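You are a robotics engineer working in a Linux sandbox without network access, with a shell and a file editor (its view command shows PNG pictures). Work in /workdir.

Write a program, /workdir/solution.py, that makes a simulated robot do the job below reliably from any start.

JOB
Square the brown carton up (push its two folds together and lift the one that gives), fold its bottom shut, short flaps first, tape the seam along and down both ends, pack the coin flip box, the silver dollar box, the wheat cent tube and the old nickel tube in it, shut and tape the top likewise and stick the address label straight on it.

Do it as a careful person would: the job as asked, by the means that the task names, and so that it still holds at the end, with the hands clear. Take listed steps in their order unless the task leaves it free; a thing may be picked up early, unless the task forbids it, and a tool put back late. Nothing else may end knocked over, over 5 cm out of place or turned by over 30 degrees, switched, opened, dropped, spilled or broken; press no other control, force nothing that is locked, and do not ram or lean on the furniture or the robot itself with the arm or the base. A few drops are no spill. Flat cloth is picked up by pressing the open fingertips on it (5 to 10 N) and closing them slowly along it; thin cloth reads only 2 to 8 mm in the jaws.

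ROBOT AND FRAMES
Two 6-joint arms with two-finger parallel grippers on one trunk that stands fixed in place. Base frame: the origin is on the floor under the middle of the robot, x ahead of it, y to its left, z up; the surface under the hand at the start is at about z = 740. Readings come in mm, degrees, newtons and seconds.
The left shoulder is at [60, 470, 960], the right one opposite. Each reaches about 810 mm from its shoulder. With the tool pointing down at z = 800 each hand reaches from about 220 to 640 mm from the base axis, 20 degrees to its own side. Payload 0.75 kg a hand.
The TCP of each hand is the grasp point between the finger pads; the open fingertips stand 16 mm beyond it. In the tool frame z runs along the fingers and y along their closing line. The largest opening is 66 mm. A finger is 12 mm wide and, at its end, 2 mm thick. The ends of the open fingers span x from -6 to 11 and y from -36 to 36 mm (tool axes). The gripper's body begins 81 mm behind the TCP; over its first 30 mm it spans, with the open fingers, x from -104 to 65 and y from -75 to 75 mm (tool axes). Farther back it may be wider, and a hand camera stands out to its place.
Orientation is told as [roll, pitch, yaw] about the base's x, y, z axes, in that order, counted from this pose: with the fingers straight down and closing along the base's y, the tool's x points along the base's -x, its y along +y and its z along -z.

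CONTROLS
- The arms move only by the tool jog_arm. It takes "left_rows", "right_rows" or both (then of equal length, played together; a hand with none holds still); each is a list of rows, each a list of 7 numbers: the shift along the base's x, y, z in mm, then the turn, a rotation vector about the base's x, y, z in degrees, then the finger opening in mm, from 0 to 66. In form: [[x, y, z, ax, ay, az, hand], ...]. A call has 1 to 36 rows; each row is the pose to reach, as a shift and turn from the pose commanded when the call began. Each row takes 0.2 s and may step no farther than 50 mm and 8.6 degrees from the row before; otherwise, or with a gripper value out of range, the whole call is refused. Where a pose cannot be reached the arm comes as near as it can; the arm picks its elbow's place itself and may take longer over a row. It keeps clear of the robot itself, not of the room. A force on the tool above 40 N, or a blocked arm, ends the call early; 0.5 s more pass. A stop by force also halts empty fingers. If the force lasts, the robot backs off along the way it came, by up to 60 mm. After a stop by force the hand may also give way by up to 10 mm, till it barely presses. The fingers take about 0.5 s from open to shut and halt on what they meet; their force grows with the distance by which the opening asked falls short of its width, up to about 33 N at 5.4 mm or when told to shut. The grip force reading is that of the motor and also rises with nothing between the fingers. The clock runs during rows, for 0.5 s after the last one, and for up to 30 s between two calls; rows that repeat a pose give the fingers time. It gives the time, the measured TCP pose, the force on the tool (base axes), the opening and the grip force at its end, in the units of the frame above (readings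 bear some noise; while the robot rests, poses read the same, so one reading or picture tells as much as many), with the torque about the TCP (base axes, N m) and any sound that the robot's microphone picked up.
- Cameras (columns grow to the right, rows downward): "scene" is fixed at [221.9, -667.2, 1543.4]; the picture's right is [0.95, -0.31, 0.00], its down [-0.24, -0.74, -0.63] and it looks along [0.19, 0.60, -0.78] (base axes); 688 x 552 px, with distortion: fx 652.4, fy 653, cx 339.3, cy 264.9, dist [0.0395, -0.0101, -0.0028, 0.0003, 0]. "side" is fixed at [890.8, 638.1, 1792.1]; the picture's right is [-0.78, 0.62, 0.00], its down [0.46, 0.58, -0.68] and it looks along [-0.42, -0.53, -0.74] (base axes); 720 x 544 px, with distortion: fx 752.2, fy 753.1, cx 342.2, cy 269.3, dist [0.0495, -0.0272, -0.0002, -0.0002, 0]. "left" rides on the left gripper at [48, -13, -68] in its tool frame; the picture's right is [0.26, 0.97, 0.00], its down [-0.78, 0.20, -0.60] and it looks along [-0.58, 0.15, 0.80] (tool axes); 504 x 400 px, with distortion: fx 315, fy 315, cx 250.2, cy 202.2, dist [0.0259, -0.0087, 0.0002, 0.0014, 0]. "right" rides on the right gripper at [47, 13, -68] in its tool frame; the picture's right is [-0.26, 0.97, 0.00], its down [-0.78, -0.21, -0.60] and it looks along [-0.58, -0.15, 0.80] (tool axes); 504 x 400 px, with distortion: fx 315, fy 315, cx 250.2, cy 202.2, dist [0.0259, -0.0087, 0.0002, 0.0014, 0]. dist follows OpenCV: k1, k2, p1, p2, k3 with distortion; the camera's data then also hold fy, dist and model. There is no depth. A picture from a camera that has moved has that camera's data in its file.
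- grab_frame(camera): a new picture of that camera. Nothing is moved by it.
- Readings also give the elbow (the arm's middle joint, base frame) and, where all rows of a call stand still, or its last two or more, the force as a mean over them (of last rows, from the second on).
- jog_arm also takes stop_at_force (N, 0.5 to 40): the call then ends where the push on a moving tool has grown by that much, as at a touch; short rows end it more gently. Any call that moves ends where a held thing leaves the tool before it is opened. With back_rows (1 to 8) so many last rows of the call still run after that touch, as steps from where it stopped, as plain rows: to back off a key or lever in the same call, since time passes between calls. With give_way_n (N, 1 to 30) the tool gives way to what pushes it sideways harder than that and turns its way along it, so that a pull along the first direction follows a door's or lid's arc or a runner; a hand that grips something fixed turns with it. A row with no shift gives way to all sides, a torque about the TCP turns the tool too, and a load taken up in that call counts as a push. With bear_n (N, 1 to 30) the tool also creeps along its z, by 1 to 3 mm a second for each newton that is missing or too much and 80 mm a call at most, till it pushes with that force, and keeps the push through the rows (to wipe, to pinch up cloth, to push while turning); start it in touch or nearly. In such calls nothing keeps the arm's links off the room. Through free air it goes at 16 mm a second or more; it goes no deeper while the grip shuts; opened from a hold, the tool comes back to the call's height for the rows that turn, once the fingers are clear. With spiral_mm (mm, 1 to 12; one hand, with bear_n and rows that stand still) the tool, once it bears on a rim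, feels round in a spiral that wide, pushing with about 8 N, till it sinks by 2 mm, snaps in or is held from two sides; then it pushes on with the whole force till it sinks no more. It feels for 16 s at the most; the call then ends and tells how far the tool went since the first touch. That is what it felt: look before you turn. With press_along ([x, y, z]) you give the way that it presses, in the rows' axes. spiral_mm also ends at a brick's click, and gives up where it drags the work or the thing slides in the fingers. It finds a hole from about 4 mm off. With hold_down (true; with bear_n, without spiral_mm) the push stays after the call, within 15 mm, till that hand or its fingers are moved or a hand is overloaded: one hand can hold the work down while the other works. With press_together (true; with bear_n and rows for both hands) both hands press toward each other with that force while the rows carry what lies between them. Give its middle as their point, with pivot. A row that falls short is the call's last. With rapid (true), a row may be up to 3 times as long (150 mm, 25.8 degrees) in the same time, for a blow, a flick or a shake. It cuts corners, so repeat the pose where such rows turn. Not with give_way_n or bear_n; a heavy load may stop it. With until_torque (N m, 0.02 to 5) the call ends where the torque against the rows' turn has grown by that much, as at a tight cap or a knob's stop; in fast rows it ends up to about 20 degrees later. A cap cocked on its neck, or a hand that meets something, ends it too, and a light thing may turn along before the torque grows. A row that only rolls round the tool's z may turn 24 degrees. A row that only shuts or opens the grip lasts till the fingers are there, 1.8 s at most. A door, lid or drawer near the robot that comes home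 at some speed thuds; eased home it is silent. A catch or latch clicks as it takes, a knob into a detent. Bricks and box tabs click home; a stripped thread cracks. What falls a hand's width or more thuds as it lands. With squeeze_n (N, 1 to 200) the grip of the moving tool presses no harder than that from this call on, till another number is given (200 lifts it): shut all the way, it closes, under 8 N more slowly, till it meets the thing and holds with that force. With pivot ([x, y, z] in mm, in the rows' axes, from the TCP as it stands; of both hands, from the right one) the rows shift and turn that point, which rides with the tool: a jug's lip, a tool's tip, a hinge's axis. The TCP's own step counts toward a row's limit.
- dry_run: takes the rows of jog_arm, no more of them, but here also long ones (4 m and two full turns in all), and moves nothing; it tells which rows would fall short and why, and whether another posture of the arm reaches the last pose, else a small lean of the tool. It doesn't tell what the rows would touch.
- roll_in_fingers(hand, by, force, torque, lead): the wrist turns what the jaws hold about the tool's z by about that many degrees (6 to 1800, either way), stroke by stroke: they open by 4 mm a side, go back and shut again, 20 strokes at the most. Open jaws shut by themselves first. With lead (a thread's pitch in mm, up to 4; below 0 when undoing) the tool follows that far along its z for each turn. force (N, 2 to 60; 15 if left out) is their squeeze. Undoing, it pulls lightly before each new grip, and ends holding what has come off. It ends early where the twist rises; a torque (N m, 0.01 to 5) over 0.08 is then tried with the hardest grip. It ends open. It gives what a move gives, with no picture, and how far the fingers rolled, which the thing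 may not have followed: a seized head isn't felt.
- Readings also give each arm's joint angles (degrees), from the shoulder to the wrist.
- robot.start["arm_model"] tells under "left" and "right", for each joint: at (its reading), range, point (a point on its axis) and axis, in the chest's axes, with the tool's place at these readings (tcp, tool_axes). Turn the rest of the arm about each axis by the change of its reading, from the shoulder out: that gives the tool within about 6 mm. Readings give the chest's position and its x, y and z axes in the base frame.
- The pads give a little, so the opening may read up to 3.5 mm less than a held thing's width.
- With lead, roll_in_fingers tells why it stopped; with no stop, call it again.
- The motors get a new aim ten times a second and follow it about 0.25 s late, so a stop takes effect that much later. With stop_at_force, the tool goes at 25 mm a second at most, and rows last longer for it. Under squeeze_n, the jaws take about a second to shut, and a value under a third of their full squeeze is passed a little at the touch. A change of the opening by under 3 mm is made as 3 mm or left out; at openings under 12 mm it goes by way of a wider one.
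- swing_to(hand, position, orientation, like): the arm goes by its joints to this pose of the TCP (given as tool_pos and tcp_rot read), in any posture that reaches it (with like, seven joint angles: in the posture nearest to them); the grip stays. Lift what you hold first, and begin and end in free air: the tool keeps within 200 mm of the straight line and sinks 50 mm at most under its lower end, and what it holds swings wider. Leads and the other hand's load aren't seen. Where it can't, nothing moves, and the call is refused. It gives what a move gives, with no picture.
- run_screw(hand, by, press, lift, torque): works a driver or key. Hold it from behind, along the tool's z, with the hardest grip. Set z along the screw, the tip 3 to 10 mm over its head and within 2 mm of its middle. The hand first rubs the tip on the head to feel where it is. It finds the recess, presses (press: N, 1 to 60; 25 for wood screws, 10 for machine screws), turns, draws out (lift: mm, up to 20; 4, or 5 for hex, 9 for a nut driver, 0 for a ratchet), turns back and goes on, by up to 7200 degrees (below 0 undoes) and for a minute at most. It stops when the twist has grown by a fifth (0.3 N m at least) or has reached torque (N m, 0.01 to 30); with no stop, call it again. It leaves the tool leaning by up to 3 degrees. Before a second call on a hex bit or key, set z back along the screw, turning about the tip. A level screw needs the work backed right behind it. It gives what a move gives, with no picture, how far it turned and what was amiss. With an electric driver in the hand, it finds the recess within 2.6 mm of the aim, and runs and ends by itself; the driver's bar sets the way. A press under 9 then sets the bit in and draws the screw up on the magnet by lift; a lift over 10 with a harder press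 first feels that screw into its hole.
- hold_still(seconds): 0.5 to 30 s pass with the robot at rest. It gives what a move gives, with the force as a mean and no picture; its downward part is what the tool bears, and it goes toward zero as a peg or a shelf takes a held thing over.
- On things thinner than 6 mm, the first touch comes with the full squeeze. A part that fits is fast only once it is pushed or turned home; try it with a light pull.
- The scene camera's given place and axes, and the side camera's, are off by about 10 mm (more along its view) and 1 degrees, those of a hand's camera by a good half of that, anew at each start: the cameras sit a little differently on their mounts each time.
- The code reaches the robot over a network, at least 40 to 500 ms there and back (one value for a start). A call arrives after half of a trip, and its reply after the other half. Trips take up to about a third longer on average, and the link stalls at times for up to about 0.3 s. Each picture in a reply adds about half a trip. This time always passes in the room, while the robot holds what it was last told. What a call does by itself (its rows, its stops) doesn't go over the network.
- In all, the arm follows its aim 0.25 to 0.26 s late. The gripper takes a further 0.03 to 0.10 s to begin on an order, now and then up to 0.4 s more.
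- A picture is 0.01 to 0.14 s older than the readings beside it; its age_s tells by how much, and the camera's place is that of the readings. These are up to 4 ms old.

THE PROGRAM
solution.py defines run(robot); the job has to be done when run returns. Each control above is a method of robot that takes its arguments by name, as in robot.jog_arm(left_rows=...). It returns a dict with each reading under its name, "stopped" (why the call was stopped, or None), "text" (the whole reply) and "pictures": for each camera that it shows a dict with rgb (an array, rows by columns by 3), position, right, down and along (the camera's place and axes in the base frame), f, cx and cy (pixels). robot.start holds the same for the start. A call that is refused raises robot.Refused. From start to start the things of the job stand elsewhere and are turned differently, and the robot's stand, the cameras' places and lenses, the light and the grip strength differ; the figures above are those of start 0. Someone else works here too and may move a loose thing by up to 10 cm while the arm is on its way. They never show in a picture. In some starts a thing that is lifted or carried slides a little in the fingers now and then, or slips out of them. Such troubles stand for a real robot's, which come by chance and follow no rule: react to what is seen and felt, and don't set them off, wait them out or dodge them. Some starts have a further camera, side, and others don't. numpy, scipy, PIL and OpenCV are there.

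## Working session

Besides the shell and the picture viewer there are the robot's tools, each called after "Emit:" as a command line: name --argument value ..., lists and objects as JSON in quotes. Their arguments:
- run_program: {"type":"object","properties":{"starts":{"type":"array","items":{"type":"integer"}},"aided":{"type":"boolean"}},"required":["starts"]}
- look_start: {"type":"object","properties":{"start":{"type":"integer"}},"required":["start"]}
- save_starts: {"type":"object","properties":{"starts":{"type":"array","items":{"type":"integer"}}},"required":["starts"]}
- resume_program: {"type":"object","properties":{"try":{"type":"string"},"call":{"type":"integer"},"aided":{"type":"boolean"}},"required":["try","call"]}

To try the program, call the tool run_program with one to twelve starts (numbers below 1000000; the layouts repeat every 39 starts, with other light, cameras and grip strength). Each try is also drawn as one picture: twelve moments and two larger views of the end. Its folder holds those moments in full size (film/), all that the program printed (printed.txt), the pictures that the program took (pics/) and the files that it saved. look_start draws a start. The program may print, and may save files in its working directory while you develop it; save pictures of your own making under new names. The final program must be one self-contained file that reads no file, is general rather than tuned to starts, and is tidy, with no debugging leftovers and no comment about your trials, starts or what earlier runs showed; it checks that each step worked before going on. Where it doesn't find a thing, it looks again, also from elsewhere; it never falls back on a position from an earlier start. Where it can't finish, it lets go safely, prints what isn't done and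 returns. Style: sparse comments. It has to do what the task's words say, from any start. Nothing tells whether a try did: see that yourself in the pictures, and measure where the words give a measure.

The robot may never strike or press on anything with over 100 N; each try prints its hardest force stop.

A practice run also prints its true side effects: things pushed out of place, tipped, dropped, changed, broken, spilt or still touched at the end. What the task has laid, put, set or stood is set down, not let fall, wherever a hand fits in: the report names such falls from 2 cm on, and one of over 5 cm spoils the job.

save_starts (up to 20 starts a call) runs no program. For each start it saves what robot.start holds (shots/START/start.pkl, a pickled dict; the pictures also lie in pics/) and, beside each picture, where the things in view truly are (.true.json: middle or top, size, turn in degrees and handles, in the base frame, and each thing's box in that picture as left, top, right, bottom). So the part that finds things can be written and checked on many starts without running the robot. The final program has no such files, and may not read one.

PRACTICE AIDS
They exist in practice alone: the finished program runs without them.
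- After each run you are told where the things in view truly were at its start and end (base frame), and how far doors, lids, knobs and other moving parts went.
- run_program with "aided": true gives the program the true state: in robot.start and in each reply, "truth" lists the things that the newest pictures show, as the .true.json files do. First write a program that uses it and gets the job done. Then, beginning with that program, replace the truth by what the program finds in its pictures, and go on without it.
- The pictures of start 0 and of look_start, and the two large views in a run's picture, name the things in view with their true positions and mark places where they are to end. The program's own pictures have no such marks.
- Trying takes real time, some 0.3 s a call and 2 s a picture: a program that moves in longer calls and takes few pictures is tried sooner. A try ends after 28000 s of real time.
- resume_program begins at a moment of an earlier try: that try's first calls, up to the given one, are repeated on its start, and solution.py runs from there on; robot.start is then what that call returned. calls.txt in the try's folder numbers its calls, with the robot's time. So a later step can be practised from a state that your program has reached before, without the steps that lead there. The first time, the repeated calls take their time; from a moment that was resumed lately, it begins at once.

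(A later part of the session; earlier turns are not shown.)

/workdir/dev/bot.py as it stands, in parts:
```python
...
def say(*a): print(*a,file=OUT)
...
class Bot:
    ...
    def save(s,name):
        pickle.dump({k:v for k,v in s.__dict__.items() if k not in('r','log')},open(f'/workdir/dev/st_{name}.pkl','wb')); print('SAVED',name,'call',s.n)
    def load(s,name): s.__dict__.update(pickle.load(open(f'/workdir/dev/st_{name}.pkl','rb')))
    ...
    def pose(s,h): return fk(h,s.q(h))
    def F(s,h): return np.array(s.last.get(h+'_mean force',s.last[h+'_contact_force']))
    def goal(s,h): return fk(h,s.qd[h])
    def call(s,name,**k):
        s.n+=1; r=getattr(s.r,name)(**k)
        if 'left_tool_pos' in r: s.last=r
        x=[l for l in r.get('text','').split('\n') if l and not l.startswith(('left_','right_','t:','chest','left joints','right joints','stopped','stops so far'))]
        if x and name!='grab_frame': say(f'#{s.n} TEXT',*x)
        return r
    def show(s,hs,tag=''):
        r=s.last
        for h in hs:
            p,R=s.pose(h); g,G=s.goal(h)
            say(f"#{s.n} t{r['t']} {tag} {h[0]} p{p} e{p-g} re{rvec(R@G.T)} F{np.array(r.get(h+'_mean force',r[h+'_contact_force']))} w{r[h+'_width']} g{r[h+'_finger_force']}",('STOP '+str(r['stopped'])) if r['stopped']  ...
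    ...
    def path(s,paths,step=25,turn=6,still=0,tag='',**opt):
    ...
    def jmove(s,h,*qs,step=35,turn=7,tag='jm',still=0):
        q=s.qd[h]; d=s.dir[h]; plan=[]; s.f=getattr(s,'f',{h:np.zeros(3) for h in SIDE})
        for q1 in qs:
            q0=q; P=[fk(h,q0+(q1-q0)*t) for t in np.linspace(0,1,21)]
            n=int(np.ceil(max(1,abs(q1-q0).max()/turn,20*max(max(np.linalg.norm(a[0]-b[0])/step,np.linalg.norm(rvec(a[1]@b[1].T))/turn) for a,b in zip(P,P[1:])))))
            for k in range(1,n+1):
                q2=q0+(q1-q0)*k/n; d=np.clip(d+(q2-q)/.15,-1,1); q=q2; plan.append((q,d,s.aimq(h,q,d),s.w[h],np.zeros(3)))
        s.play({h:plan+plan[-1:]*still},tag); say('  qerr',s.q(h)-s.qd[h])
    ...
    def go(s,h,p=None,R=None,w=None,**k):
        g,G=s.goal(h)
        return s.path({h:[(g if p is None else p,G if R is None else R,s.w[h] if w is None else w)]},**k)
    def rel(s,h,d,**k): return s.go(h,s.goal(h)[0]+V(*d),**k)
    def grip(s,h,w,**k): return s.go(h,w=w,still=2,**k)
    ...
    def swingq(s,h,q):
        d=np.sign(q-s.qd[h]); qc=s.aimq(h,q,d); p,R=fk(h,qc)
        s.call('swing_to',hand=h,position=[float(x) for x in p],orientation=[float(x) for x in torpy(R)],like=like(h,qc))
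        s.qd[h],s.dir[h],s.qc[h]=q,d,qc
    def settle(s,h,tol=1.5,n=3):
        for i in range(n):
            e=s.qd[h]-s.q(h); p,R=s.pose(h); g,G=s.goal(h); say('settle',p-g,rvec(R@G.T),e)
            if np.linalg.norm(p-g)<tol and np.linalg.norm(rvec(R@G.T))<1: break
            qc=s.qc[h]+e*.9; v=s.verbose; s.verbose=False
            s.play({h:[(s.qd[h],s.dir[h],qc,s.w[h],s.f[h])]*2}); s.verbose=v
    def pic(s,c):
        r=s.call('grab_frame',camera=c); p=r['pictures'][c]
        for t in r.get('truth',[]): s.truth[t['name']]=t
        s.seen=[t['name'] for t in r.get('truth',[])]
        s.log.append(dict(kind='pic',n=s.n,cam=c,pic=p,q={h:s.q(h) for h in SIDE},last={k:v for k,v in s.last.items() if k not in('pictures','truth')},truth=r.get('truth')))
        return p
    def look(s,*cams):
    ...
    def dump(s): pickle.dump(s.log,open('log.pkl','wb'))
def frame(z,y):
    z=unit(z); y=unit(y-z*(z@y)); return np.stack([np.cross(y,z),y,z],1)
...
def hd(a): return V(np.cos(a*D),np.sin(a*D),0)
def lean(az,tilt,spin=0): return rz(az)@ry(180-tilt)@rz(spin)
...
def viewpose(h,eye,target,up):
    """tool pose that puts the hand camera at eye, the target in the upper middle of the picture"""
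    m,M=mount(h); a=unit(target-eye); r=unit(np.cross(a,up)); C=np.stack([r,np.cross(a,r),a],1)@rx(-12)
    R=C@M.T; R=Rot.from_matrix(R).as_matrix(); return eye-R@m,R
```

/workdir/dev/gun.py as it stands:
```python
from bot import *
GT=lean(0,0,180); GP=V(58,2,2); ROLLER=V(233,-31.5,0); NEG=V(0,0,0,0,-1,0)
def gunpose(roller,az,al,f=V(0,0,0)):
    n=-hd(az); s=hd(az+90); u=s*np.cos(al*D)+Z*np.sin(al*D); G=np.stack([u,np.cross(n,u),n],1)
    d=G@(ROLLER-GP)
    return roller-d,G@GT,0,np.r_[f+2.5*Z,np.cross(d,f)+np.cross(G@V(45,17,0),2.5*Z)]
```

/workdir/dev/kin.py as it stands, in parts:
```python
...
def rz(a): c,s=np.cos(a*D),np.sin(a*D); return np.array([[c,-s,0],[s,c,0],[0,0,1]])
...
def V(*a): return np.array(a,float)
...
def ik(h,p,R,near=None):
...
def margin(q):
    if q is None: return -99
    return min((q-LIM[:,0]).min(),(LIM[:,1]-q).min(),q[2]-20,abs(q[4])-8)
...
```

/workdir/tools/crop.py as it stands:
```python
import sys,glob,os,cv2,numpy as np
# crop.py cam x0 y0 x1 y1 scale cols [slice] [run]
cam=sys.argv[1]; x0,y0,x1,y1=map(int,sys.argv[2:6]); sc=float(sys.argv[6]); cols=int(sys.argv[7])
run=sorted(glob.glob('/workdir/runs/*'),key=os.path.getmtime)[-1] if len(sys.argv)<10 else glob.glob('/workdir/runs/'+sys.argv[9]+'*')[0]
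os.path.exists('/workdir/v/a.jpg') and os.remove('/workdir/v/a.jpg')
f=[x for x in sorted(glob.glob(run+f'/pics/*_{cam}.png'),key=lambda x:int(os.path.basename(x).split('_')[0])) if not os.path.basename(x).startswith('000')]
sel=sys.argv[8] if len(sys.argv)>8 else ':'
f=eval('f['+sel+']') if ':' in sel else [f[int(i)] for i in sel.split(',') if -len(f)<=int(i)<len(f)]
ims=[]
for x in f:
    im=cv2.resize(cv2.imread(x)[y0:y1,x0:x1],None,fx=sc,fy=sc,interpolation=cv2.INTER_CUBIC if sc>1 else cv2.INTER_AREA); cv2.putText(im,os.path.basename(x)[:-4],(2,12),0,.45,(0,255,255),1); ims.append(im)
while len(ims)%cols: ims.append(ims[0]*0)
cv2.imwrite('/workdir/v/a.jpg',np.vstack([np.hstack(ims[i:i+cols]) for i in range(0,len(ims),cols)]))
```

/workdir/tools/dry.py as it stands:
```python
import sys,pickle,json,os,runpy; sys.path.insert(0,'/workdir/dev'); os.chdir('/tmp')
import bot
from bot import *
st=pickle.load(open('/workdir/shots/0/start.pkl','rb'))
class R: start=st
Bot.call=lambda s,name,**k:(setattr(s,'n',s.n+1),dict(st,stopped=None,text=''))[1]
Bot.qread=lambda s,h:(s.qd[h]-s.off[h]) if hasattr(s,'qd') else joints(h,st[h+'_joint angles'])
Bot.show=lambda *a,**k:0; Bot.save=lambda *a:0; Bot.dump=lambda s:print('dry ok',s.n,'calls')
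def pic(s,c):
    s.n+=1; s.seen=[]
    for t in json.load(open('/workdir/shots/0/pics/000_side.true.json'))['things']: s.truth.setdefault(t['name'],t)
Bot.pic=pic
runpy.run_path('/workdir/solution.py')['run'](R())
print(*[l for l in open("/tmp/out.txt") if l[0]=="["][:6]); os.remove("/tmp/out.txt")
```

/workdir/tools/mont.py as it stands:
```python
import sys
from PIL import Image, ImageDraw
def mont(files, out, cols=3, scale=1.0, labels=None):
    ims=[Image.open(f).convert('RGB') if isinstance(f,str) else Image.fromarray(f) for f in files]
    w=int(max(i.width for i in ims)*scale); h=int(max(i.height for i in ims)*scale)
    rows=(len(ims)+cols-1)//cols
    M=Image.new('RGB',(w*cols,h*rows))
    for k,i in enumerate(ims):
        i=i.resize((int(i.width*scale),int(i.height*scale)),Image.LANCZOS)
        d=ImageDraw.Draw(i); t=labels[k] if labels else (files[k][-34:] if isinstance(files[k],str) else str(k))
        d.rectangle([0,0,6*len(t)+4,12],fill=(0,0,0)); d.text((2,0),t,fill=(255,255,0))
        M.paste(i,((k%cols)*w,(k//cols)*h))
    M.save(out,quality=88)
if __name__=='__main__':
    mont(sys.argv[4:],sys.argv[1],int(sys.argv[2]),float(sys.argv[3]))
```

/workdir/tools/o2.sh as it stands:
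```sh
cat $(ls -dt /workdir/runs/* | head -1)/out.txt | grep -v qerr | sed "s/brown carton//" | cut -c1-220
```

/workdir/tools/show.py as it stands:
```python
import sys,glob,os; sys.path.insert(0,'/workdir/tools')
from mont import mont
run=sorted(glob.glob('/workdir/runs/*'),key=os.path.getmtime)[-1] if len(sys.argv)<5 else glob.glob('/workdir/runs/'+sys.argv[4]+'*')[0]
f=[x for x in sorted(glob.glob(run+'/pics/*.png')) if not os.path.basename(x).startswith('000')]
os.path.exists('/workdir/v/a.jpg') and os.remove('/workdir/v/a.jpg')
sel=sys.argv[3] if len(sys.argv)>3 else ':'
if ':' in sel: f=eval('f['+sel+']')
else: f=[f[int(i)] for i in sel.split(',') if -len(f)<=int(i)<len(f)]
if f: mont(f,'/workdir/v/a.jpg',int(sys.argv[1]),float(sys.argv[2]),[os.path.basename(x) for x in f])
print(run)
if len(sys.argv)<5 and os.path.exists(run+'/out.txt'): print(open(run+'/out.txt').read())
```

View /workdir/v/a.jpg

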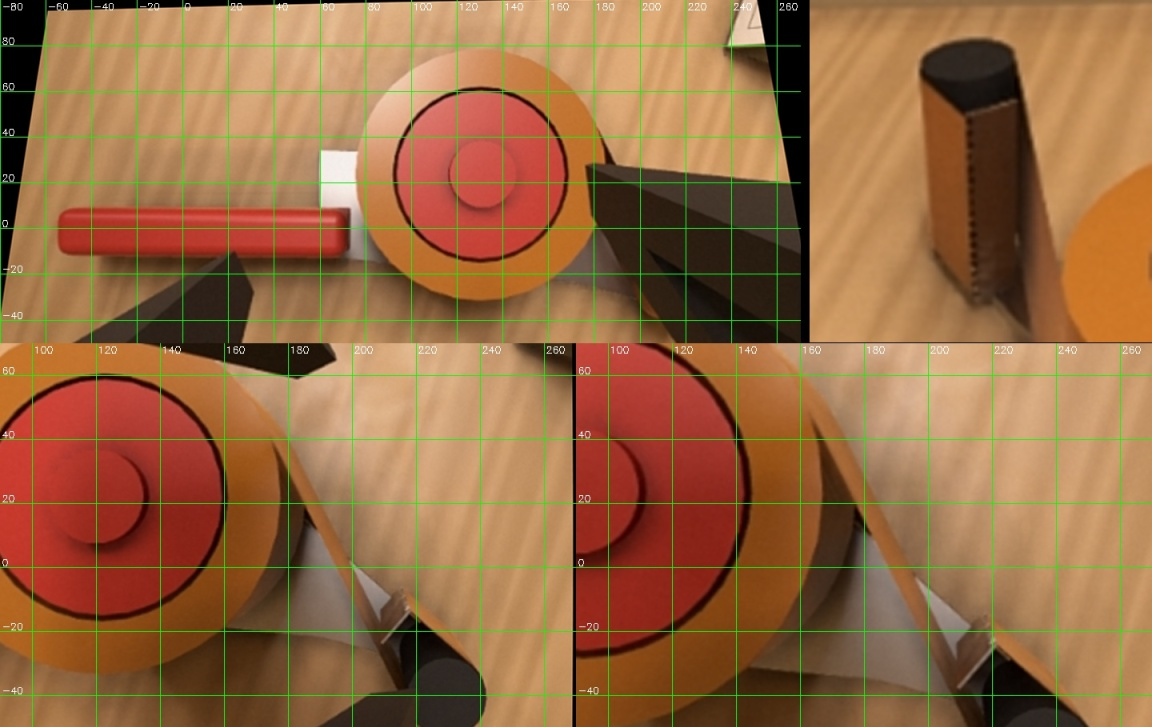

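```bash
cd /workdir; cat > solution.py <<'E'
import sys; sys.path.insert(0,'/workdir/dev')
from gun import *
TIP=V(-5,0,16)
def run(robot):
    b=Bot(robot,0); b.load('r2'); b.last=robot.start; b.verbose=False
    C=V(433.5,-156,840); e=hd(123); a=33
    R=rz(16)@GT; p=V(380,-622,769)+rz(16)@V(53,0,0)
    b.jmove('right',ik('right',p+250*Z,R)); b.path({'right':[(p+50*Z,R,50),(p,R)]},still=2); b.settle('right'); b.grip('right',0)
    b.path({'right':[(p+3*Z,R,0,3*Z),(p+300*Z,R,0,3*Z)]},step=20)
    def G(s,z,al,f=V(0,0,0)): return gunpose(C+s*e+z*Z,a,al,f)
    def st(P,*cams):
        b.path({'right':P},step=6,turn=3,still=2); p,R=b.pose('right'); r=p+R@GT.T@(ROLLER-GP)-C; u=R@GT.T[:,0]
        say('roller',V(r@e,r@hd(a),r[2]),'al %.0f'%(np.arctan2(u[2],u@e)/D),'F',V(b.F('right')@e,b.F('right')[2]),b.last.get('heard','')); cams and b.look(*cams)
    b.jmove('right',V(-15,-25,115,-30,15,110)); b.swingq('right',V(-15,-25,115,-30,-15,110))
    b.jmove('right',ik('right',*G(-200,60,-55)[:2],NEG))
    b.path({'right':[G(-160,-50,-55)]},still=2); b.save('k2')
    for f in(0,6): st([G(-126,-50,-55,f*e)])
    for z in(-42,-34,-26,-18,-10): st([G(-126,z,-55,6*e)])
    st([G(-126,0,-55,4*e+2*Z)],'scene')
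    st([G(-126,12,-55,2*e+2*Z),G(-124,26,-58),G(-106,26,-65)])
    for f in(0,6): st([G(-106,14,-65,-f*Z)])
    st([G(-60,14,-68,-6*Z+2*e),G(20,14,-70,-6*Z+2*e)])
    p,R=b.goal('left'); R2=lean(262,42); T=C+55*e+58*hd(a)-R2@V(7,0,16)
    b.path({'left':[(p,R,50),(p+25*Z+15*e,R,30),(T+35*Z+20*e,R2,20),(T+10*Z,R2,20),(T,R2,20,-18*Z)]},step=12,still=2)
    st([G(60,14,-85,-6*Z),G(100,14,-105,-6*Z)]); b.save('m2')
    A=-146
    st([G(108,14,-110,-5*Z),G(118,16,-115,-2*Z),G(132,12,-128),G(132,-5,A)],'side')
    for f in(0,6): st([G(126,-8,A,-f*e)])
    for z in range(-16,-50,-8): st([G(126,z,A,-6*e)])
    b.pic('left')
    for al in range(A+4,-125,4): st([G(126,-50,al,-6*e)])
    st([G(140,-50,-128)]); st([G(170,-50,-130)]); st([G(190,10,-120)],'side')
    b.dump()
E
python3 tools/dry.py; sed -i "s/'stopped','stops so far'/'stopped','stops so far','heard'/" dev/bot.py
```

```text
dry ok 441 calls
```

Emit:
resume_program --try "061_start0" --call 399

```text
start 0: the program ran to its end; ended at 789 s after 42 calls; force stops 0; side effects: swap carton back top is still touched; tape gun is still touched; picture: runs/063_start0/film.png
truly, at the start (base frame, mm): brown carton middle [442.0, -169.0, 742.0], turned -94.0 degrees; coin flip box middle [390.0, 138.0, 768.0], turned -101.0 degrees; brown carton inside top [400.0, -166.0, 818.0], turned -94.0 degrees; silver dollar box middle [300.0, 156.0, 761.0], turned -101.0 degrees; wheat cent tube middle [376.0, 288.0, 762.0], turned -101.0 degrees; old nickel tube middle [364.0, 229.0, 762.0], turned -101.0 degrees; address label middle [564.0, 96.0, 815.0], turned -111.0 degrees; goods board middle [360.0, 207.0, 744.0], turned -101.0 degrees; brown carton left bottom flap middle [362.0, -129.0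, 748.0], turned to 0.0 degrees (shut 90.0, open 0.0); brown carton front bottom flap middle [356.0, -164.0, 742.0], turned to 0.0 degrees (shut 90.0, open 0.0); brown carton left wall middle [444.0, -134.0, 748.0], turned to 2.0 degrees (shut 90.0, open 0.0); brown carton back bottom flap middle [347.0, -313.0, 751.0], turned to 0.0 degrees (shut 90.0, open 0.0); brown carton back wall middle [433.0, -319.0, 751.0], turned to 178.0 degrees (shut 90.0, open 0.0); label feeder middle [588.0, 87.0, 777.0], turned -111.0 degrees; brown carton left top flap middle [526.0, -139.0, 748.0], turned to 0.0 degrees (shut 90.0, open 0.0); brown carton right bottom flap middle [348.0, -349.0, 744.0], turned to -0.0 degrees (shut 90.0, open 0.0)
truly, at the end (base frame, mm): brown carton middle [371.0, -201.0, 790.0], turned 123.0 degrees; wheat cent tube middle [429.0, -97.0, 761.0], turned -60.0 degrees; address label middle [564.0, 96.0, 815.0], turned -111.0 degrees; red tape gun middle [313.0, 23.0, 987.0], turned -56.0 degrees; brown carton right top flap middle [395.0, -95.0, 834.0], turned to 90.0 degrees (shut 90.0, open 0.0); brown carton back top flap middle [466.0, -135.0, 838.0], turned to 90.3 degrees (shut 90.0, open 0.0); brown carton back wall middle [498.0, -114.0, 790.0], turned to 91.3 degrees (shut 90.0, open 0.0); brown carton right wall middle [374.0, -63.0, 790.0], turned to 88.7 degrees (shut 90.0, open 0.0); brown carton front top flap middle [403.0, -180.0, 838.0], turned to 90.2 degrees (shut 90.0, open 0.0); brown carton left top flap middle [474.0, -220.0, 834.0], turned to 90.0 degrees (shut 90.0, open 0.0); brown carton left wall middle [495.0, -251.0, 790.0], turned to 88.7 degrees (shut 90.0, open 0.0); label feeder middle [588.0, 87.0, 777.0],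 turned -111.0 degrees; goods board middle [360.0, 207.0, 744.0], turned -101.0 degrees; carton leaflet middle [716.0, -247.0, 873.0], turned -92.0 degrees
truly, parts that move: brown carton left bottom flap turns from 90 (shut) to 0 (open) degrees: 0 at the start, 0 to 0 on the way, 0 at the end; brown carton front bottom flap turns from 90 (shut) to 0 (open) degrees: 0 at the start, 0 to 0 on the way, 0 at the end; brown carton left wall turns from 90 (shut) to 0 (open) degrees: 2 at the start, 2 to 88.9 on the way, 88.7 at the end; brown carton back bottom flap turns from 90 (shut) to 0 (open) degrees: 0 at the start, 0 to 0 on the way, 0 at the end; brown carton back wall turns from 90 (shut) to 0 (open) degrees: 178 at the start, 91.1 to 178 on the way, 91.3 at the end; brown carton left top flap turns from 90 (shut) to 0 (open) degrees: 0 at the start, 0 to 90.4 on the way, 90 at the end; brown carton right bottom flap turns from 90 (shut) to 0 (open) degrees: -0 at the start, -0 to -0 on the way, -0 at the end; brown carton right top flap turns from 90 (shut) to 0 (open) degrees: 90.5 at the start, 90 to 90.5 on the way, 90 at the end
SAVED k2 call 407
SAVED m2 call 422
```

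```bash
cd /workdir; sh tools/o2.sh | grep -v LOOK; python3 tools/show.py 4 0.6 -4: >/dev/null
```

```text
settle [-0.4 -1.   0.6] [ 0.1 -0.1 -0.3] [ 0.2  0.1 -0.1 -0.2  0.  -0. ]
roller [-126.7   -1.4  -54.4] al -55 F [-2.7 -9.1] 
roller [-125.6   -1.2  -56.5] al -56 F [-7.2 -8.5] rip
roller [-125.2   -2.   -52.3] al -57 F [-6.4 -9.8] 
roller [-125.    -2.9  -45.9] al -58 F [-6.1 -9.4] snap, rip
roller [-124.8   -2.6  -38.2] al -58 F [-6.1 -9.7] rip
roller [-124.8   -2.1  -30. ] al -58 F [-6.6 -9.6] 
roller [-124.6   -1.9  -21.8] al -58 F [-6.4 -9.9] 
roller [-124.8   -1.4   -6.7] al -57 F [-4.9 -8.9] 
roller [-106.1   -1.7   21.2] al -65 F [-2.8 -8. ] 
roller [-107.    -0.2   13.6] al -65 F [-0.3 -0.8] 
roller [-104.5   -2.1   11.4] al -64 F [-0.6  1.5] rip
roller [29.  -3.9 12.3] al -68 F [-1.  -2.5] rip, rip, rip, rip
roller [95.  -0.5 12.3] al -105 F [-2.4  3.3] rip, rip, rip, rip
roller [134.4  -0.5  -9. ] al -145 F [-4.1 -2.1] 
roller [129.1  -1.5 -11.8] al -145 F [ 3.5 -5.2] 
roller [127.4  -0.7 -14.9] al -144 F [ 7.7 -5.2] rip
roller [126.5  -0.9 -22.5] al -144 F [ 4.2 -1.7] rip
roller [126.   -1.6 -30.4] al -144 F [ 2.5 -1.3] 
roller [126.   -0.8 -38.6] al -144 F [ 1.7 -1. ] rip
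roller [125.2  -0.4 -47.3] al -144 F [ 1.2 -1. ] snap, rip
roller [125.5   0.1 -54.5] al -144 F [ 1.8 -0.9] 
roller [124.9  -0.5 -58.4] al -140 F [ 8.4 -9. ] 
roller [124.3  -0.5 -58.7] al -136 F [ 7.3 -8.8] 
roller [124.2  -1.1 -57.8] al -133 F [ 7.9 -8.7] snap
roller [125.1  -1.4 -57.3] al -129 F [ 7.7 -7.9] 
roller [126.2  -0.6 -54.1] al -125 F [ 8.6 -7.2] 
roller [144.1  -1.9 -53.5] al -127 F [-3.1 -2. ] 
roller [172.2  -0.8 -53.8] al -129 F [-4.1 -1.9] 
roller [191.4  -3.1   2.2] al -120 F [ 1.4 -8.2] 
```

View /workdir/v/a.jpg

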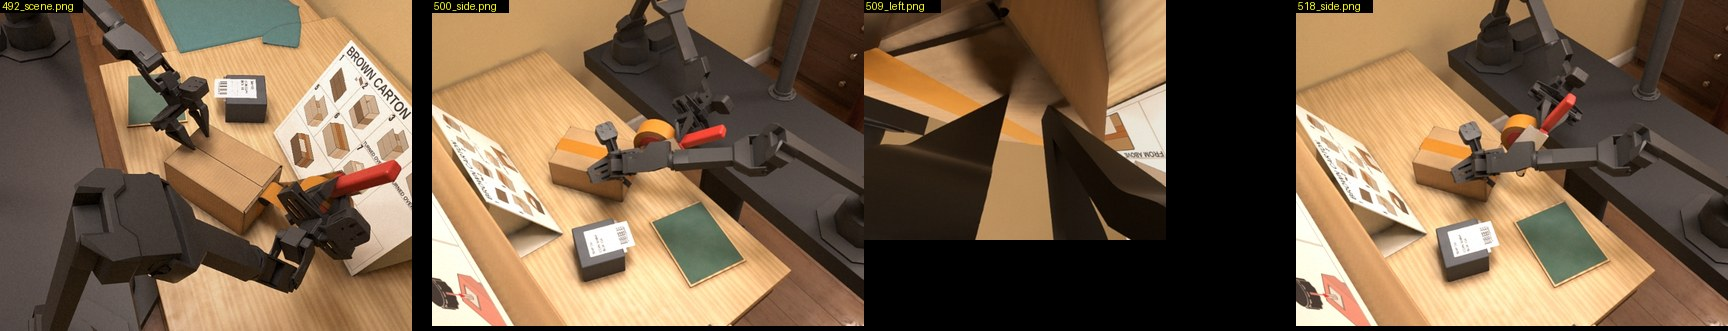

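```bash
cd /workdir; ls v | head -50; cat tools/ortho.py | head -30
```

```text
a.jpg
b.jpg
import numpy as np, cv2, pickle, json, glob
def proj(c,P):
    P=np.asarray(P,float); d=P-np.array(c['position'])
    x=d@np.array(c['right']); y=d@np.array(c['down']); z=d@np.array(c['along'])
    zz=np.maximum(z,1e-3); x=x/zz; y=y/zz; r2=np.minimum(x*x+y*y,2.5); k1,k2,p1,p2,k3=c['dist']
    f=1+k1*r2+k2*r2*r2
    xd=x*f+2*p1*x*y+p2*(r2+2*x*x); yd=y*f+p1*(r2+2*y*y)+2*p2*x*y
    u=c['f']*xd+c['cx']; v=c['fy']*yd+c['cy']
    u=np.where(z>1,u,-1e4)
    return np.stack([u,v],-1)
def ortho(c,z=740,x0=100,x1=900,y0=-800,y1=550,res=2.):
    xs=np.arange(x1,x0,-res); ys=np.arange(y1,y0,-res)
    X,Y=np.meshgrid(xs,ys,indexing='ij')
    uv=proj(c,np.stack([X,Y,np.full_like(X,z)],-1)).astype(np.float32)
    im=cv2.remap(c['rgb'],uv[...,0],uv[...,1],cv2.INTER_LINEAR)
    return im
def load(f):
    c=json.load(open(f.replace('.png','.json'))); c['rgb']=cv2.imread(f)[...,::-1].copy(); return c
```

```bash
cd /workdir; cat > solution.py <<'E'
import sys; sys.path.insert(0,'/workdir/dev')
from gun import *
def run(robot):
    b=Bot(robot,0); b.load('r3'); b.last=robot.start; b.verbose=False
    for eye,t in((V(520,-200,960),V(700,-230,900)),(V(520,-330,930),V(690,-300,830)),(V(520,-170,900),V(670,-150,810))):
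        p,R=viewpose('right',eye,t,Z); q=ik('right',p,R); say(q)
        if margin(q)>0: b.jmove('right',q,still=2); b.pic('right')
    b.jmove('right',ik('right',V(330,-330,1040),lean(30,10)))
    b.go('left',w=66)
    for eye,t,up in((V(480,130,960),V(550,100,815),V(1,-.4,0)),(V(400,170,860),V(540,105,810),Z)):
        p,R=viewpose('left',eye,t,up); q=ik('left',p,R); say(q)
        if margin(q)>0: b.jmove('left',q,still=2); b.pic('left')
    b.save('r4'); b.dump()
E
python3 tools/dry.py
```

```text
dry ok 456 calls
[  40.8   45.2   95.7 -126.6   71.8  -45.6]
 [  19.6   36.   120.1 -169.2   61.2  -19.3]
 [  41.    48.4   98.  -139.4   56.9  -36.1]
 [-44.5  26.9 104.7  96.6  17.4  83.2]
 [-47.5  53.6 115.2 157.6  86.5  19.2]
```

Emit:
resume_program --try "062_start0" --call 443

```text
start 0: the program crashed; ended at 827 s after 12 calls; force stops 1, the hardest at 47 N; side effects: swap board is still touched; picture: runs/064_start0/film.png
truly, at the start (base frame, mm): brown carton middle [442.0, -169.0, 742.0], turned -94.0 degrees; coin flip box middle [390.0, 138.0, 768.0], turned -101.0 degrees; brown carton inside top [400.0, -166.0, 818.0], turned -94.0 degrees; silver dollar box middle [300.0, 156.0, 761.0], turned -101.0 degrees; wheat cent tube middle [376.0, 288.0, 762.0], turned -101.0 degrees; old nickel tube middle [364.0, 229.0, 762.0], turned -101.0 degrees; address label middle [564.0, 96.0, 815.0], turned -111.0 degrees; goods board middle [360.0, 207.0, 744.0], turned -101.0 degrees; brown carton left bottom flap middle [362.0, -129.0, 748.0], turned to 0.0 degrees (shut 90.0, open 0.0); brown carton front bottom flap middle [356.0, -164.0, 742.0], turned to 0.0 degrees (shut 90.0, open 0.0); brown carton left wall middle [444.0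, -134.0, 748.0], turned to 2.0 degrees (shut 90.0, open 0.0); brown carton back bottom flap middle [347.0, -313.0, 751.0], turned to 0.0 degrees (shut 90.0, open 0.0); brown carton back wall middle [433.0, -319.0, 751.0], turned to 178.0 degrees (shut 90.0, open 0.0); label feeder middle [588.0, 87.0, 777.0], turned -111.0 degrees; brown carton left top flap middle [526.0, -139.0, 748.0], turned to 0.0 degrees (shut 90.0, open 0.0); brown carton right bottom flap middle [348.0, -349.0, 744.0], turned to -0.0 degrees (shut 90.0, open 0.0)
truly, at the end (base frame, mm): brown carton middle [352.0, -102.0, 790.0], turned 130.0 degrees; address label middle [564.0, 96.0, 815.0], turned -111.0 degrees; label feeder middle [588.0, 87.0, 777.0], turned -111.0 degrees; brown carton back wall middle [468.0, -1.0, 790.0], turned to 91.3 degrees (shut 90.0, open 0.0); goods board middle [371.0, 206.0, 744.0], turned -103.0 degrees; brown carton back top flap middle [439.0, -25.0, 838.0], turned to 90.3 degrees (shut 90.0, open 0.0); brown carton right top flap middle [363.0, 5.0, 834.0], turned to 90.0 degrees (shut 90.0, open 0.0); brown carton right wall middle [338.0, 34.0, 790.0], turned to 88.7 degrees (shut 90.0, open 0.0); brown carton front top flap middle [381.0, -77.0, 838.0], turned to 90.3 degrees (shut 90.0, open 0.0); brown carton left top flap middle [457.0, -108.0, 834.0], turned to 90.0 degrees (shut 90.0, open 0.0); brown carton front bottom flap middle [381.0, -77.0, 742.0], turned to 90.0 degrees (shut 90.0, open 0.0); brown carton left wall middle [482.0, -137.0, 790.0], turned to 88.7 degrees (shut 90.0, open 0.0); red tape gun middle [471.0, -578.0, 769.0], turned 16.0 degrees; carton leaflet middle [716.0, -247.0, 873.0], turned -92.0 degrees
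truly, parts that move: brown carton left bottom flap turns from 90 (shut) to 0 (open) degrees: 0 at the start, 0 to 0 on the way, 0 at the end; brown carton front bottom flap turns from 90 (shut) to 0 (open) degrees: 0 at the start, 0 to 90 on the way, 90 at the end; brown carton left wall turns from 90 (shut) to 0 (open) degrees: 2 at the start, 2 to 88.9 on the way, 88.7 at the end; brown carton back bottom flap turns from 90 (shut) to 0 (open) degrees: 0 at the start, 0 to 0 on the way, 0 at the end; brown carton back wall turns from 90 (shut) to 0 (open) degrees: 178 at the start, 91.1 to 178 on the way, 91.3 at the end; brown carton left top flap turns from 90 (shut) to 0 (open) degrees: 0 at the start, 0 to 90.4 on the way, 90 at the end; brown carton right bottom flap turns from 90 (shut) to 0 (open) degrees: -0 at the start, -0 to -0 on the way, -0 at the end; brown carton right top flap turns from 90 (shut) to 0 (open) degrees: 90.5 at the start, 90 to 90.5 on the way, 90 at the end
Traceback (most recent call last):
  File "solution.py", line 12, in run
    if margin(q)>0: b.jmove('left',q,still=2); b.pic('left')
                    ~~~~~~~^^^^^^^^^^^^^^^^^^
  File "/workdir/dev/bot.py", line 67, in jmove
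    s.play({h:plan+plan[-1:]*still},tag); say('  qerr',s.q(h)-s.qd[h])
    ~~~~~~^^^^^^^^^^^^^^^^^^^^^^^^^^^^^^
  File "/workdir/dev/bot.py", line 89, in play
    if not opt: raise RuntimeError(r['stopped'])
                ^^^^^^^^^^^^^^^^^^^^^^^^^^^^^^^^
RuntimeError: stopped in row 11 (left hand): the force on the tool passed its limit at 47 N (the readings are from after the stop); the commanded pose is now the measured one
```

```bash
cd /workdir; python3 tools/show.py 3 1 : | tail -3
```

```text
  qerr [ 0.   0.  -0.   0.3  0.3 -0.1]
[-47.5  53.6 115.2 157.6  86.5  19.2]
```

View /workdir/v/a.jpg

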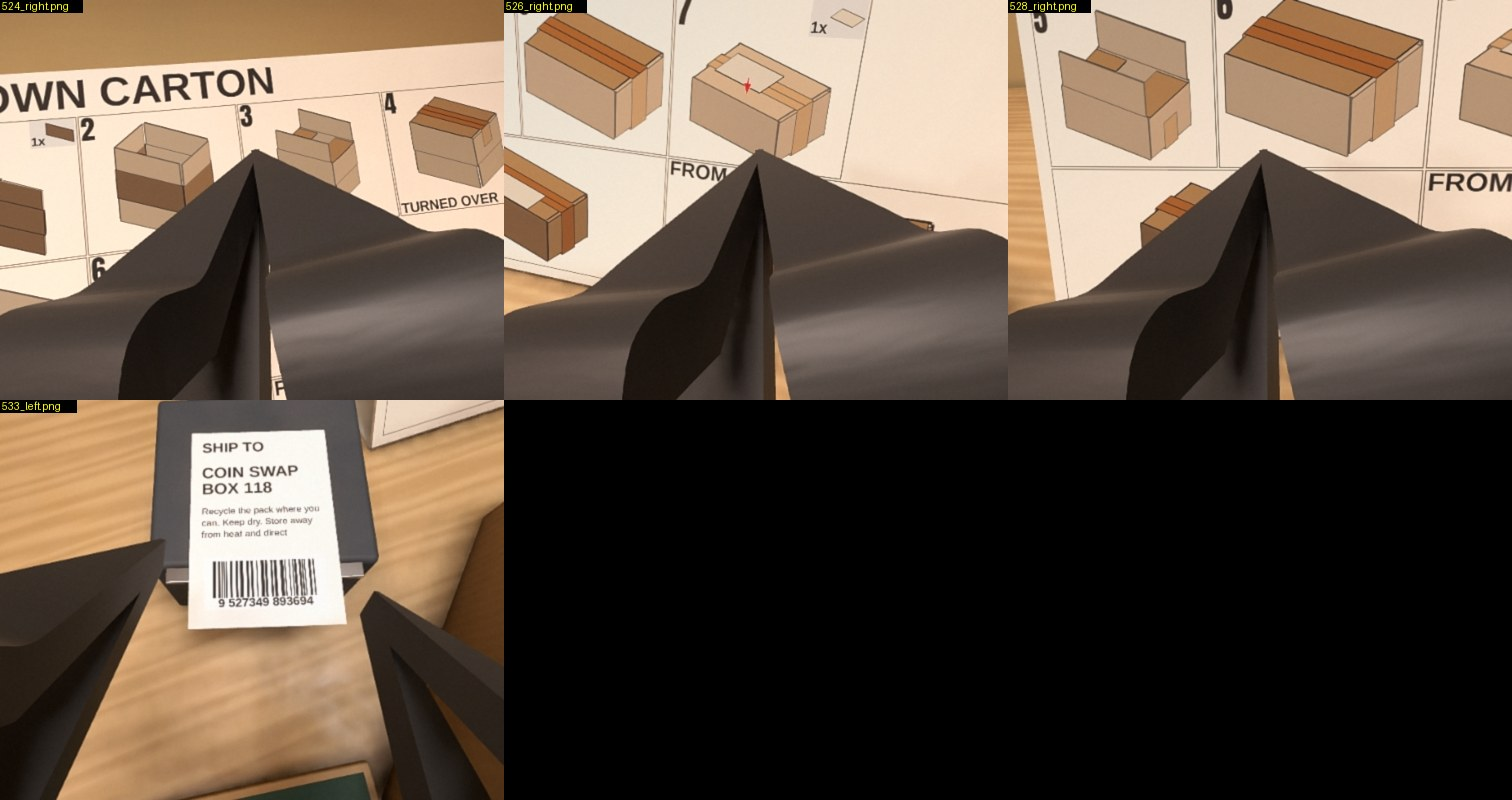

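```bash
cd /workdir; cat > solution.py <<'E'
import sys; sys.path.insert(0,'/workdir/dev')
from gun import *
def LP(tip,az,t,sg=1):
    z=hd(az)*np.cos(t*D)-Z*np.sin(t*D); R=frame(z,sg*Z); return tip-R@V(1,0,16),R
def run(robot):
    b=Bot(robot,0); b.load('r3'); b.last=robot.start; b.verbose=False
    c=V(564,96,815); az=-21; a=hd(az); E=c-57*a; t=30
    for sg in(1,-1): say(ik('left',*LP(E,az,t,sg)),ik('left',*LP(V(410,-110,860),-57,40,sg)),ik('left',*LP(E,az,t,sg),NEG))
    b.jmove('right',ik('right',V(330,-330,1040),lean(30,10)))
    b.jmove('left',ik('left',*LP(E-40*a+120*Z,az,t)))
    b.path({'left':[(*LP(E-30*a,az,t),36),(*LP(E+17*a-2*Z,az,t),36)]},step=12,still=2); b.show(['left']); b.pic('side'); b.pic('left')
    b.grip('left',0); b.show(['left']); b.pic('side'); b.pic('left'); b.save('s1')
    def rep(): b.show(['left']); b.pic('side'); b.pic('scene'); say(b.truth['address label'],b.last.get('heard'))
    b.go('left',*LP(E+17*a+25*Z,az,t),step=6,still=1); rep()
    b.go('left',*LP(E+17*a+70*Z,az,t),step=6,still=1); rep()
    b.go('left',*LP(E-20*a+130*Z,az,t),step=6,still=3); rep(); b.pic('left')
    b.save('s2'); b.dump()
E
python3 tools/dry.py
```

```text
dry ok 461 calls
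[-46.2  36.  108.7 133.5  30.5 -61. ] [-59.6  42.7  75.4   9.6  12.1  79. ] [-46.2  36.  108.7 -46.5 -30.5 119. ]
 [-45.9  35.9 108.9 134.   30.5 118.6] [ -59.4   42.6   75.4    8.8   12.1 -100.1] [-45.9  35.9 108.9 -46.  -30.5 -61.4]
```

Emit:
resume_program --try "062_start0" --call 443 --aided true

```text
start 0: the program ran to its end; ended at 822 s after 18 calls; force stops 0; side effects: swap label is still touched; picture: runs/065_start0/film.png
truly, at the start (base frame, mm): brown carton middle [442.0, -169.0, 742.0], turned -94.0 degrees; coin flip box middle [390.0, 138.0, 768.0], turned -101.0 degrees; brown carton inside top [400.0, -166.0, 818.0], turned -94.0 degrees; silver dollar box middle [300.0, 156.0, 761.0], turned -101.0 degrees; wheat cent tube middle [376.0, 288.0, 762.0], turned -101.0 degrees; old nickel tube middle [364.0, 229.0, 762.0], turned -101.0 degrees; address label middle [564.0, 96.0, 815.0], turned -111.0 degrees; goods board middle [360.0, 207.0, 744.0], turned -101.0 degrees; brown carton left bottom flap middle [362.0, -129.0, 748.0], turned to 0.0 degrees (shut 90.0, open 0.0); brown carton front bottom flap middle [356.0, -164.0, 742.0], turned to 0.0 degrees (shut 90.0, open 0.0); brown carton left wall middle [444.0, -134.0, 748.0], turned to 2.0 degrees (shut 90.0, open 0.0); brown carton back bottom flap middle [347.0, -313.0, 751.0], turned to 0.0 degrees (shut 90.0, open 0.0); brown carton back wall middle [433.0, -319.0, 751.0], turned to 178.0 degrees (shut 90.0, open 0.0); label feeder middle [588.0, 87.0, 777.0], turned -111.0 degrees; brown carton left top flap middle [526.0, -139.0, 748.0], turned to 0.0 degrees (shut 90.0, open 0.0); brown carton right bottom flap middle [348.0, -349.0, 744.0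], turned to -0.0 degrees (shut 90.0, open 0.0)
truly, at the end (base frame, mm): brown carton middle [371.0, -200.0, 790.0], turned 123.0 degrees; address label middle [519.0, 116.0, 914.0], turned -111.0 degrees; label feeder middle [588.0, 87.0, 777.0], turned -111.0 degrees; goods board middle [360.0, 207.0, 744.0], turned -101.0 degrees; brown carton front top flap middle [403.0, -179.0, 838.0], turned to 90.3 degrees (shut 90.0, open 0.0); brown carton right top flap middle [395.0, -95.0, 834.0], turned to 90.0 degrees (shut 90.0, open 0.0); brown carton right wall middle [374.0, -63.0, 790.0], turned to 88.7 degrees (shut 90.0, open 0.0); brown carton left top flap middle [474.0, -219.0, 834.0], turned to 90.0 degrees (shut 90.0, open 0.0); brown carton back top flap middle [466.0, -135.0, 838.0], turned to 90.3 degrees (shut 90.0, open 0.0); brown carton back wall middle [498.0, -114.0, 790.0], turned to 91.3 degrees (shut 90.0, open 0.0); brown carton left wall middle [495.0, -251.0, 790.0], turned to 88.7 degrees (shut 90.0, open 0.0); red tape gun middle [471.0, -578.0, 769.0], turned 16.0 degrees; carton leaflet middle [716.0, -247.0, 873.0], turned -92.0 degrees
truly, parts that move: brown carton left bottom flap turns from 90 (shut) to 0 (open) degrees: 0 at the start, 0 to 0 on the way, 0 at the end; brown carton front bottom flap turns from 90 (shut) to 0 (open) degrees: 0 at the start, 0 to 0 on the way, 0 at the end; brown carton left wall turns from 90 (shut) to 0 (open) degrees: 2 at the start, 2 to 88.7 on the way, 88.7 at the end; brown carton back bottom flap turns from 90 (shut) to 0 (open) degrees: 0 at the start, 0 to 90 on the way, 90 at the end; brown carton back wall turns from 90 (shut) to 0 (open) degrees: 178 at the start, 91.3 to 178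 on the way, 91.3 at the end; brown carton left top flap turns from 90 (shut) to 0 (open) degrees: 0 at the start, 0 to 90 on the way, 90 at the end; brown carton right bottom flap turns from 90 (shut) to 0 (open) degrees: -0 at the start, -0 to -0 on the way, -0 at the end; brown carton right top flap turns from 90 (shut) to 0 (open) degrees: 90 at the start, 90 to 90 on the way, 90 at the end
SAVED s1 call 451
SAVED s2 call 461
```

```bash
cd /workdir; sh tools/o2.sh | tail -9; python3 tools/crop.py side 200 230 480 440 1.1 5; cp v/a.jpg v/b.jpg; python3 tools/crop.py left 0 0 504 400 0.6 5; python3 -c "
import cv2,numpy as np; a=cv2.imread('/workdir/v/a.jpg'); b=cv2.imread('/workdir/v/b.jpg'); w=min(a.shape[1],b.shape[1]); cv2.imwrite('/workdir/v/a.jpg',np.vstack([b[:,:w],a[:,:w]]))"
```

```text
[-45.9  35.9 108.9 134.   30.5 118.6] [ -59.4   42.6   75.4    8.8   12.1 -100.1] [-45.9  35.9 108.9 -46.  -30.5 -61.4]
#446 t810.3  l p[513.2 113.6 822.1] e[-0.2 -0.8  1.1] re[-0.3 -0.1 -0.1] F[-2.8  2.6  2. ] w36.0 g0.1 
#449 t812.1  l p[517.6 111.5 834.4] e[ 4.2 -2.9 13.4] re[-1.5 -1.3  0.3] F[-9.6  7.4 11.4] w0.0 g33.4 
#452 t814.2  l p[513.6 114.9 847.6] e[ 0.3  0.5 -0.4] re[ 0.2 -0.2 -0. ] F[ 2.5 -2.9 -3.9] w0.0 g33.7 
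{'name': 'address label', 'centre': [563.0, 98.0, 831.0], 'size': [76.0, 114.0, 0.0], 'yaw': -111.0, 'tilt': 14, 'foot_top_z': [815.0, 846.0]} None
#455 t817.0  l p[513.2 115.1 892.9] e[-0.1  0.7 -0.1] re[ 0.1 -0.1  0. ] F[ 0.4 -1.1 -3.8] w0.0 g33.2 
{'name': 'address label', 'centre': [553.0, 102.0, 855.0], 'size': [76.0, 114.0, 0.0], 'yaw': -111.0, 'tilt': 43, 'foot_top_z': [818.0, 892.0]} None
#458 t821.0  l p[479.5 129.5 952.3] e[ 0.7  1.8 -0.7] re[-0.1 -0.1  0.1] F[ 3.6 -3.9 -2.5] w0.0 g33.1 
{'name': 'address label', 'centre': [519.0, 116.0, 914.0], 'size': [76.0, 114.0, 0.0], 'yaw': -111.0, 'tilt': 43, 'foot_top_z': [877.0, 951.0]} None
```

View /workdir/v/a.jpg

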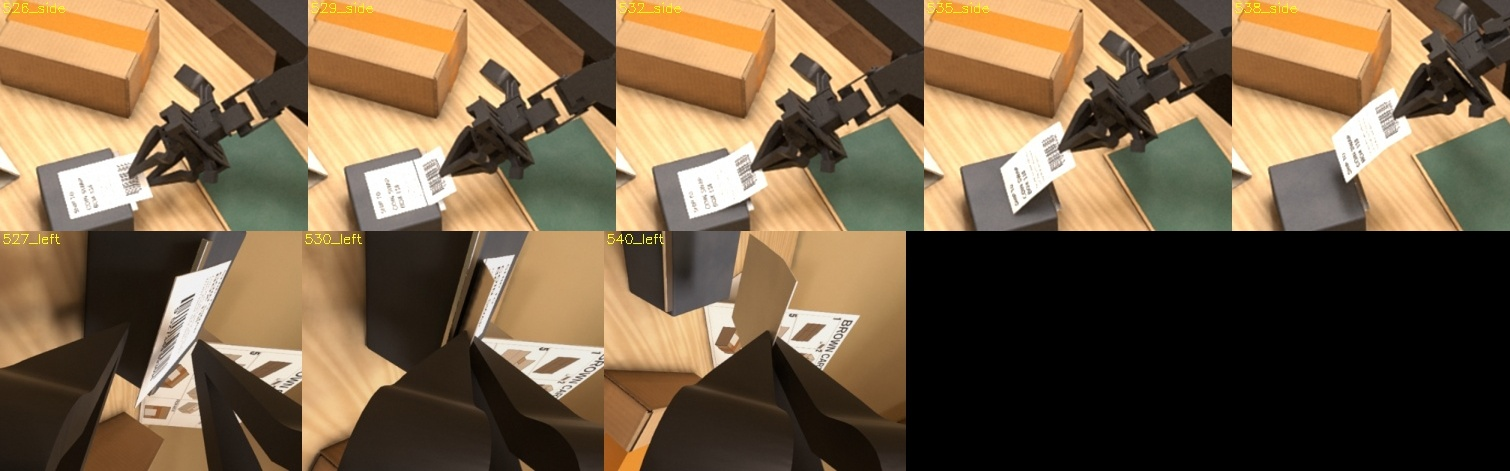

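```bash
cd /workdir; cat > solution.py <<'E'
import sys; sys.path.insert(0,'/workdir/dev')
from gun import *
TIP=V(-5,0,16)
def LP(p,az,t,sg=1):
    z=hd(az)*np.cos(t*D)-Z*np.sin(t*D); R=frame(z,sg*Z); return p-R@V(1,0,0),R
def run(robot):
    b=Bot(robot,0); b.load('s2'); b.last=robot.start; b.verbose=False
    C=V(434.5,-159,840); e=hd(123); m=hd(33); L=C-22*m; F=L-57*e
    def P(x,h,t=40): return LP(F+x*e+h*Z,-57,t)
    def rep(h='left'): b.show([h]); b.pic('side'); b.pic('scene'); t=b.truth['address label']; c=np.array(t['centre'])-C; say(V(c@e,c@m,c[2]),t['yaw'],t['tilt'],t['foot_top_z'],b.last.get('heard'))
    b.jmove('left',ik('left',*P(75,125)),still=2); rep()
    b.path({'left':[P(75,86)]},step=6,still=2); rep()
    b.path({'left':[P(90,66),P(100,45)]},step=5,still=2); rep()
    b.path({'left':[P(105,25)]},step=5,still=2); rep(); b.save('s3')
    R=lean(33,20,0)
    def T(x,y,z,f=0,w=0): return (L+x*e+y*m+z*Z-R@TIP,R,w,-f*Z)
    b.jmove('right',ik('right',*T(-38,0,100)[:2])); b.path({'right':[T(-38,0,10),T(-38,0,0,0),T(-38,0,0,8)]},step=12,still=2); rep('right')
    b.path({'left':[(*P(105,25),14)]*3+[(*P(130,30),14),(*P(170,80),14)]},step=6,still=1); rep()
    b.path({'right':[T(x,0,0,8) for x in(-20,0,20,45)]},step=8,still=2); rep('right')
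    b.path({'right':[T(45,0,80)]}); b.jmove('right',ik('right',V(330,-330,1040),lean(30,10))); b.rel('left',(0,60,60)); rep('right')
    b.save('s4'); b.dump()
E
sed -i "s/for t in json.load(open('\/workdir\/shots\/0\/pics\/000_side.true.json'))/for t in json.load(open('\/workdir\/shots\/0\/pics\/000_scene.true.json'))/" tools/dry.py; python3 tools/dry.py
```

```text
dry ok 488 calls
[184.6 220.6  74. ] -111.0 43 [877.0, 951.0] None
 [184.6 220.6  74. ] -111.0 43 [877.0, 951.0] None
 [184.6 220.6  74. ] -111.0 43 [877.0, 951.0] None
 [184.6 220.6  74. ] -111.0 43 [877.0, 951.0] None
 [184.6 220.6  74. ] -111.0 43 [877.0, 951.0] None
 [184.6 220.6  74. ] -111.0 43 [877.0, 951.0] None
```

Emit:
resume_program --try "065_start0" --call 461 --aided true

```text
start 0: the program ran to its end; ended at 855 s after 27 calls; force stops 0; side effects: none; picture: runs/066_start0/film.png
truly, at the start (base frame, mm): brown carton middle [442.0, -169.0, 742.0], turned -94.0 degrees; coin flip box middle [390.0, 138.0, 768.0], turned -101.0 degrees; brown carton inside top [400.0, -166.0, 818.0], turned -94.0 degrees; silver dollar box middle [300.0, 156.0, 761.0], turned -101.0 degrees; wheat cent tube middle [376.0, 288.0, 762.0], turned -101.0 degrees; old nickel tube middle [364.0, 229.0, 762.0], turned -101.0 degrees; address label middle [564.0, 96.0, 815.0], turned -111.0 degrees; goods board middle [360.0, 207.0, 744.0], turned -101.0 degrees; brown carton left bottom flap middle [362.0, -129.0, 748.0], turned to 0.0 degrees (shut 90.0, open 0.0); brown carton front bottom flap middle [356.0, -164.0, 742.0], turned to 0.0 degrees (shut 90.0, open 0.0); brown carton left wall middle [444.0, -134.0, 748.0], turned to 2.0 degrees (shut 90.0, open 0.0);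 brown carton back bottom flap middle [347.0, -313.0, 751.0], turned to 0.0 degrees (shut 90.0, open 0.0); brown carton back wall middle [433.0, -319.0, 751.0], turned to 178.0 degrees (shut 90.0, open 0.0); label feeder middle [588.0, 87.0, 777.0], turned -111.0 degrees; brown carton left top flap middle [526.0, -139.0, 748.0], turned to 0.0 degrees (shut 90.0, open 0.0); brown carton right bottom flap middle [348.0, -349.0, 744.0], turned to -0.0 degrees (shut 90.0, open 0.0)
truly, at the end (base frame, mm): brown carton middle [338.0, -139.0, 790.0], turned 117.0 degrees; address label middle [386.0, -115.0, 841.0], turned -153.0 degrees; brown carton right top flap middle [373.0, -37.0, 834.0], turned to 90.0 degrees (shut 90.0, open 0.0); brown carton front top flap middle [372.0, -122.0, 838.0], turned to 90.3 degrees (shut 90.0, open 0.0); brown carton back top flap middle [440.0, -84.0, 838.0], turned to 90.2 degrees (shut 90.0, open 0.0); brown carton right wall middle [355.0, -3.0, 790.0], turned to 88.8 degrees (shut 90.0, open 0.0); brown carton left top flap middle [438.0, -169.0, 834.0], turned to 90.0 degrees (shut 90.0, open 0.0); brown carton back wall middle [474.0, -67.0, 790.0], turned to 91.2 degrees (shut 90.0, open 0.0); brown carton left wall middle [456.0, -203.0, 790.0], turned to 88.8 degrees (shut 90.0, open 0.0); goods board middle [360.0, 207.0, 744.0], turned -101.0 degrees; label feeder middle [588.0, 87.0, 777.0], turned -111.0 degrees; red tape gun middle [471.0, -578.0, 769.0], turned 16.0 degrees; carton leaflet middle [716.0, -247.0, 873.0], turned -92.0 degrees
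truly, parts that move: brown carton left bottom flap turns from 90 (shut) to 0 (open) degrees: 0 at the start, 0 to 0 on the way, 0 at the end; brown carton front bottom flap turns from 90 (shut) to 0 (open) degrees: 0 at the start, 0 to 0 on the way, 0 at the end; brown carton left wall turns from 90 (shut) to 0 (open) degrees: 2 at the start, 2 to 88.8 on the way, 88.8 at the end; brown carton back bottom flap turns from 90 (shut) to 0 (open) degrees: 0 at the start, 0 to 0 on the way, 0 at the end; brown carton back wall turns from 90 (shut) to 0 (open) degrees: 178 at the start, 91.2 to 178 on the way, 91.2 at the end; brown carton left top flap turns from 90 (shut) to 0 (open) degrees: 0 at the start, 0 to 90 on the way, 90 at the end; brown carton right bottom flap turns from 90 (shut) to 0 (open) degrees: -0 at the start, -0 to -0 on the way, -0 at the end; brown carton right top flap turns from 90 (shut) to 0 (open) degrees: 90 at the start, 89.9 to 90 on the way, 90 at the end
SAVED s3 call 473
SAVED s4 call 488
```

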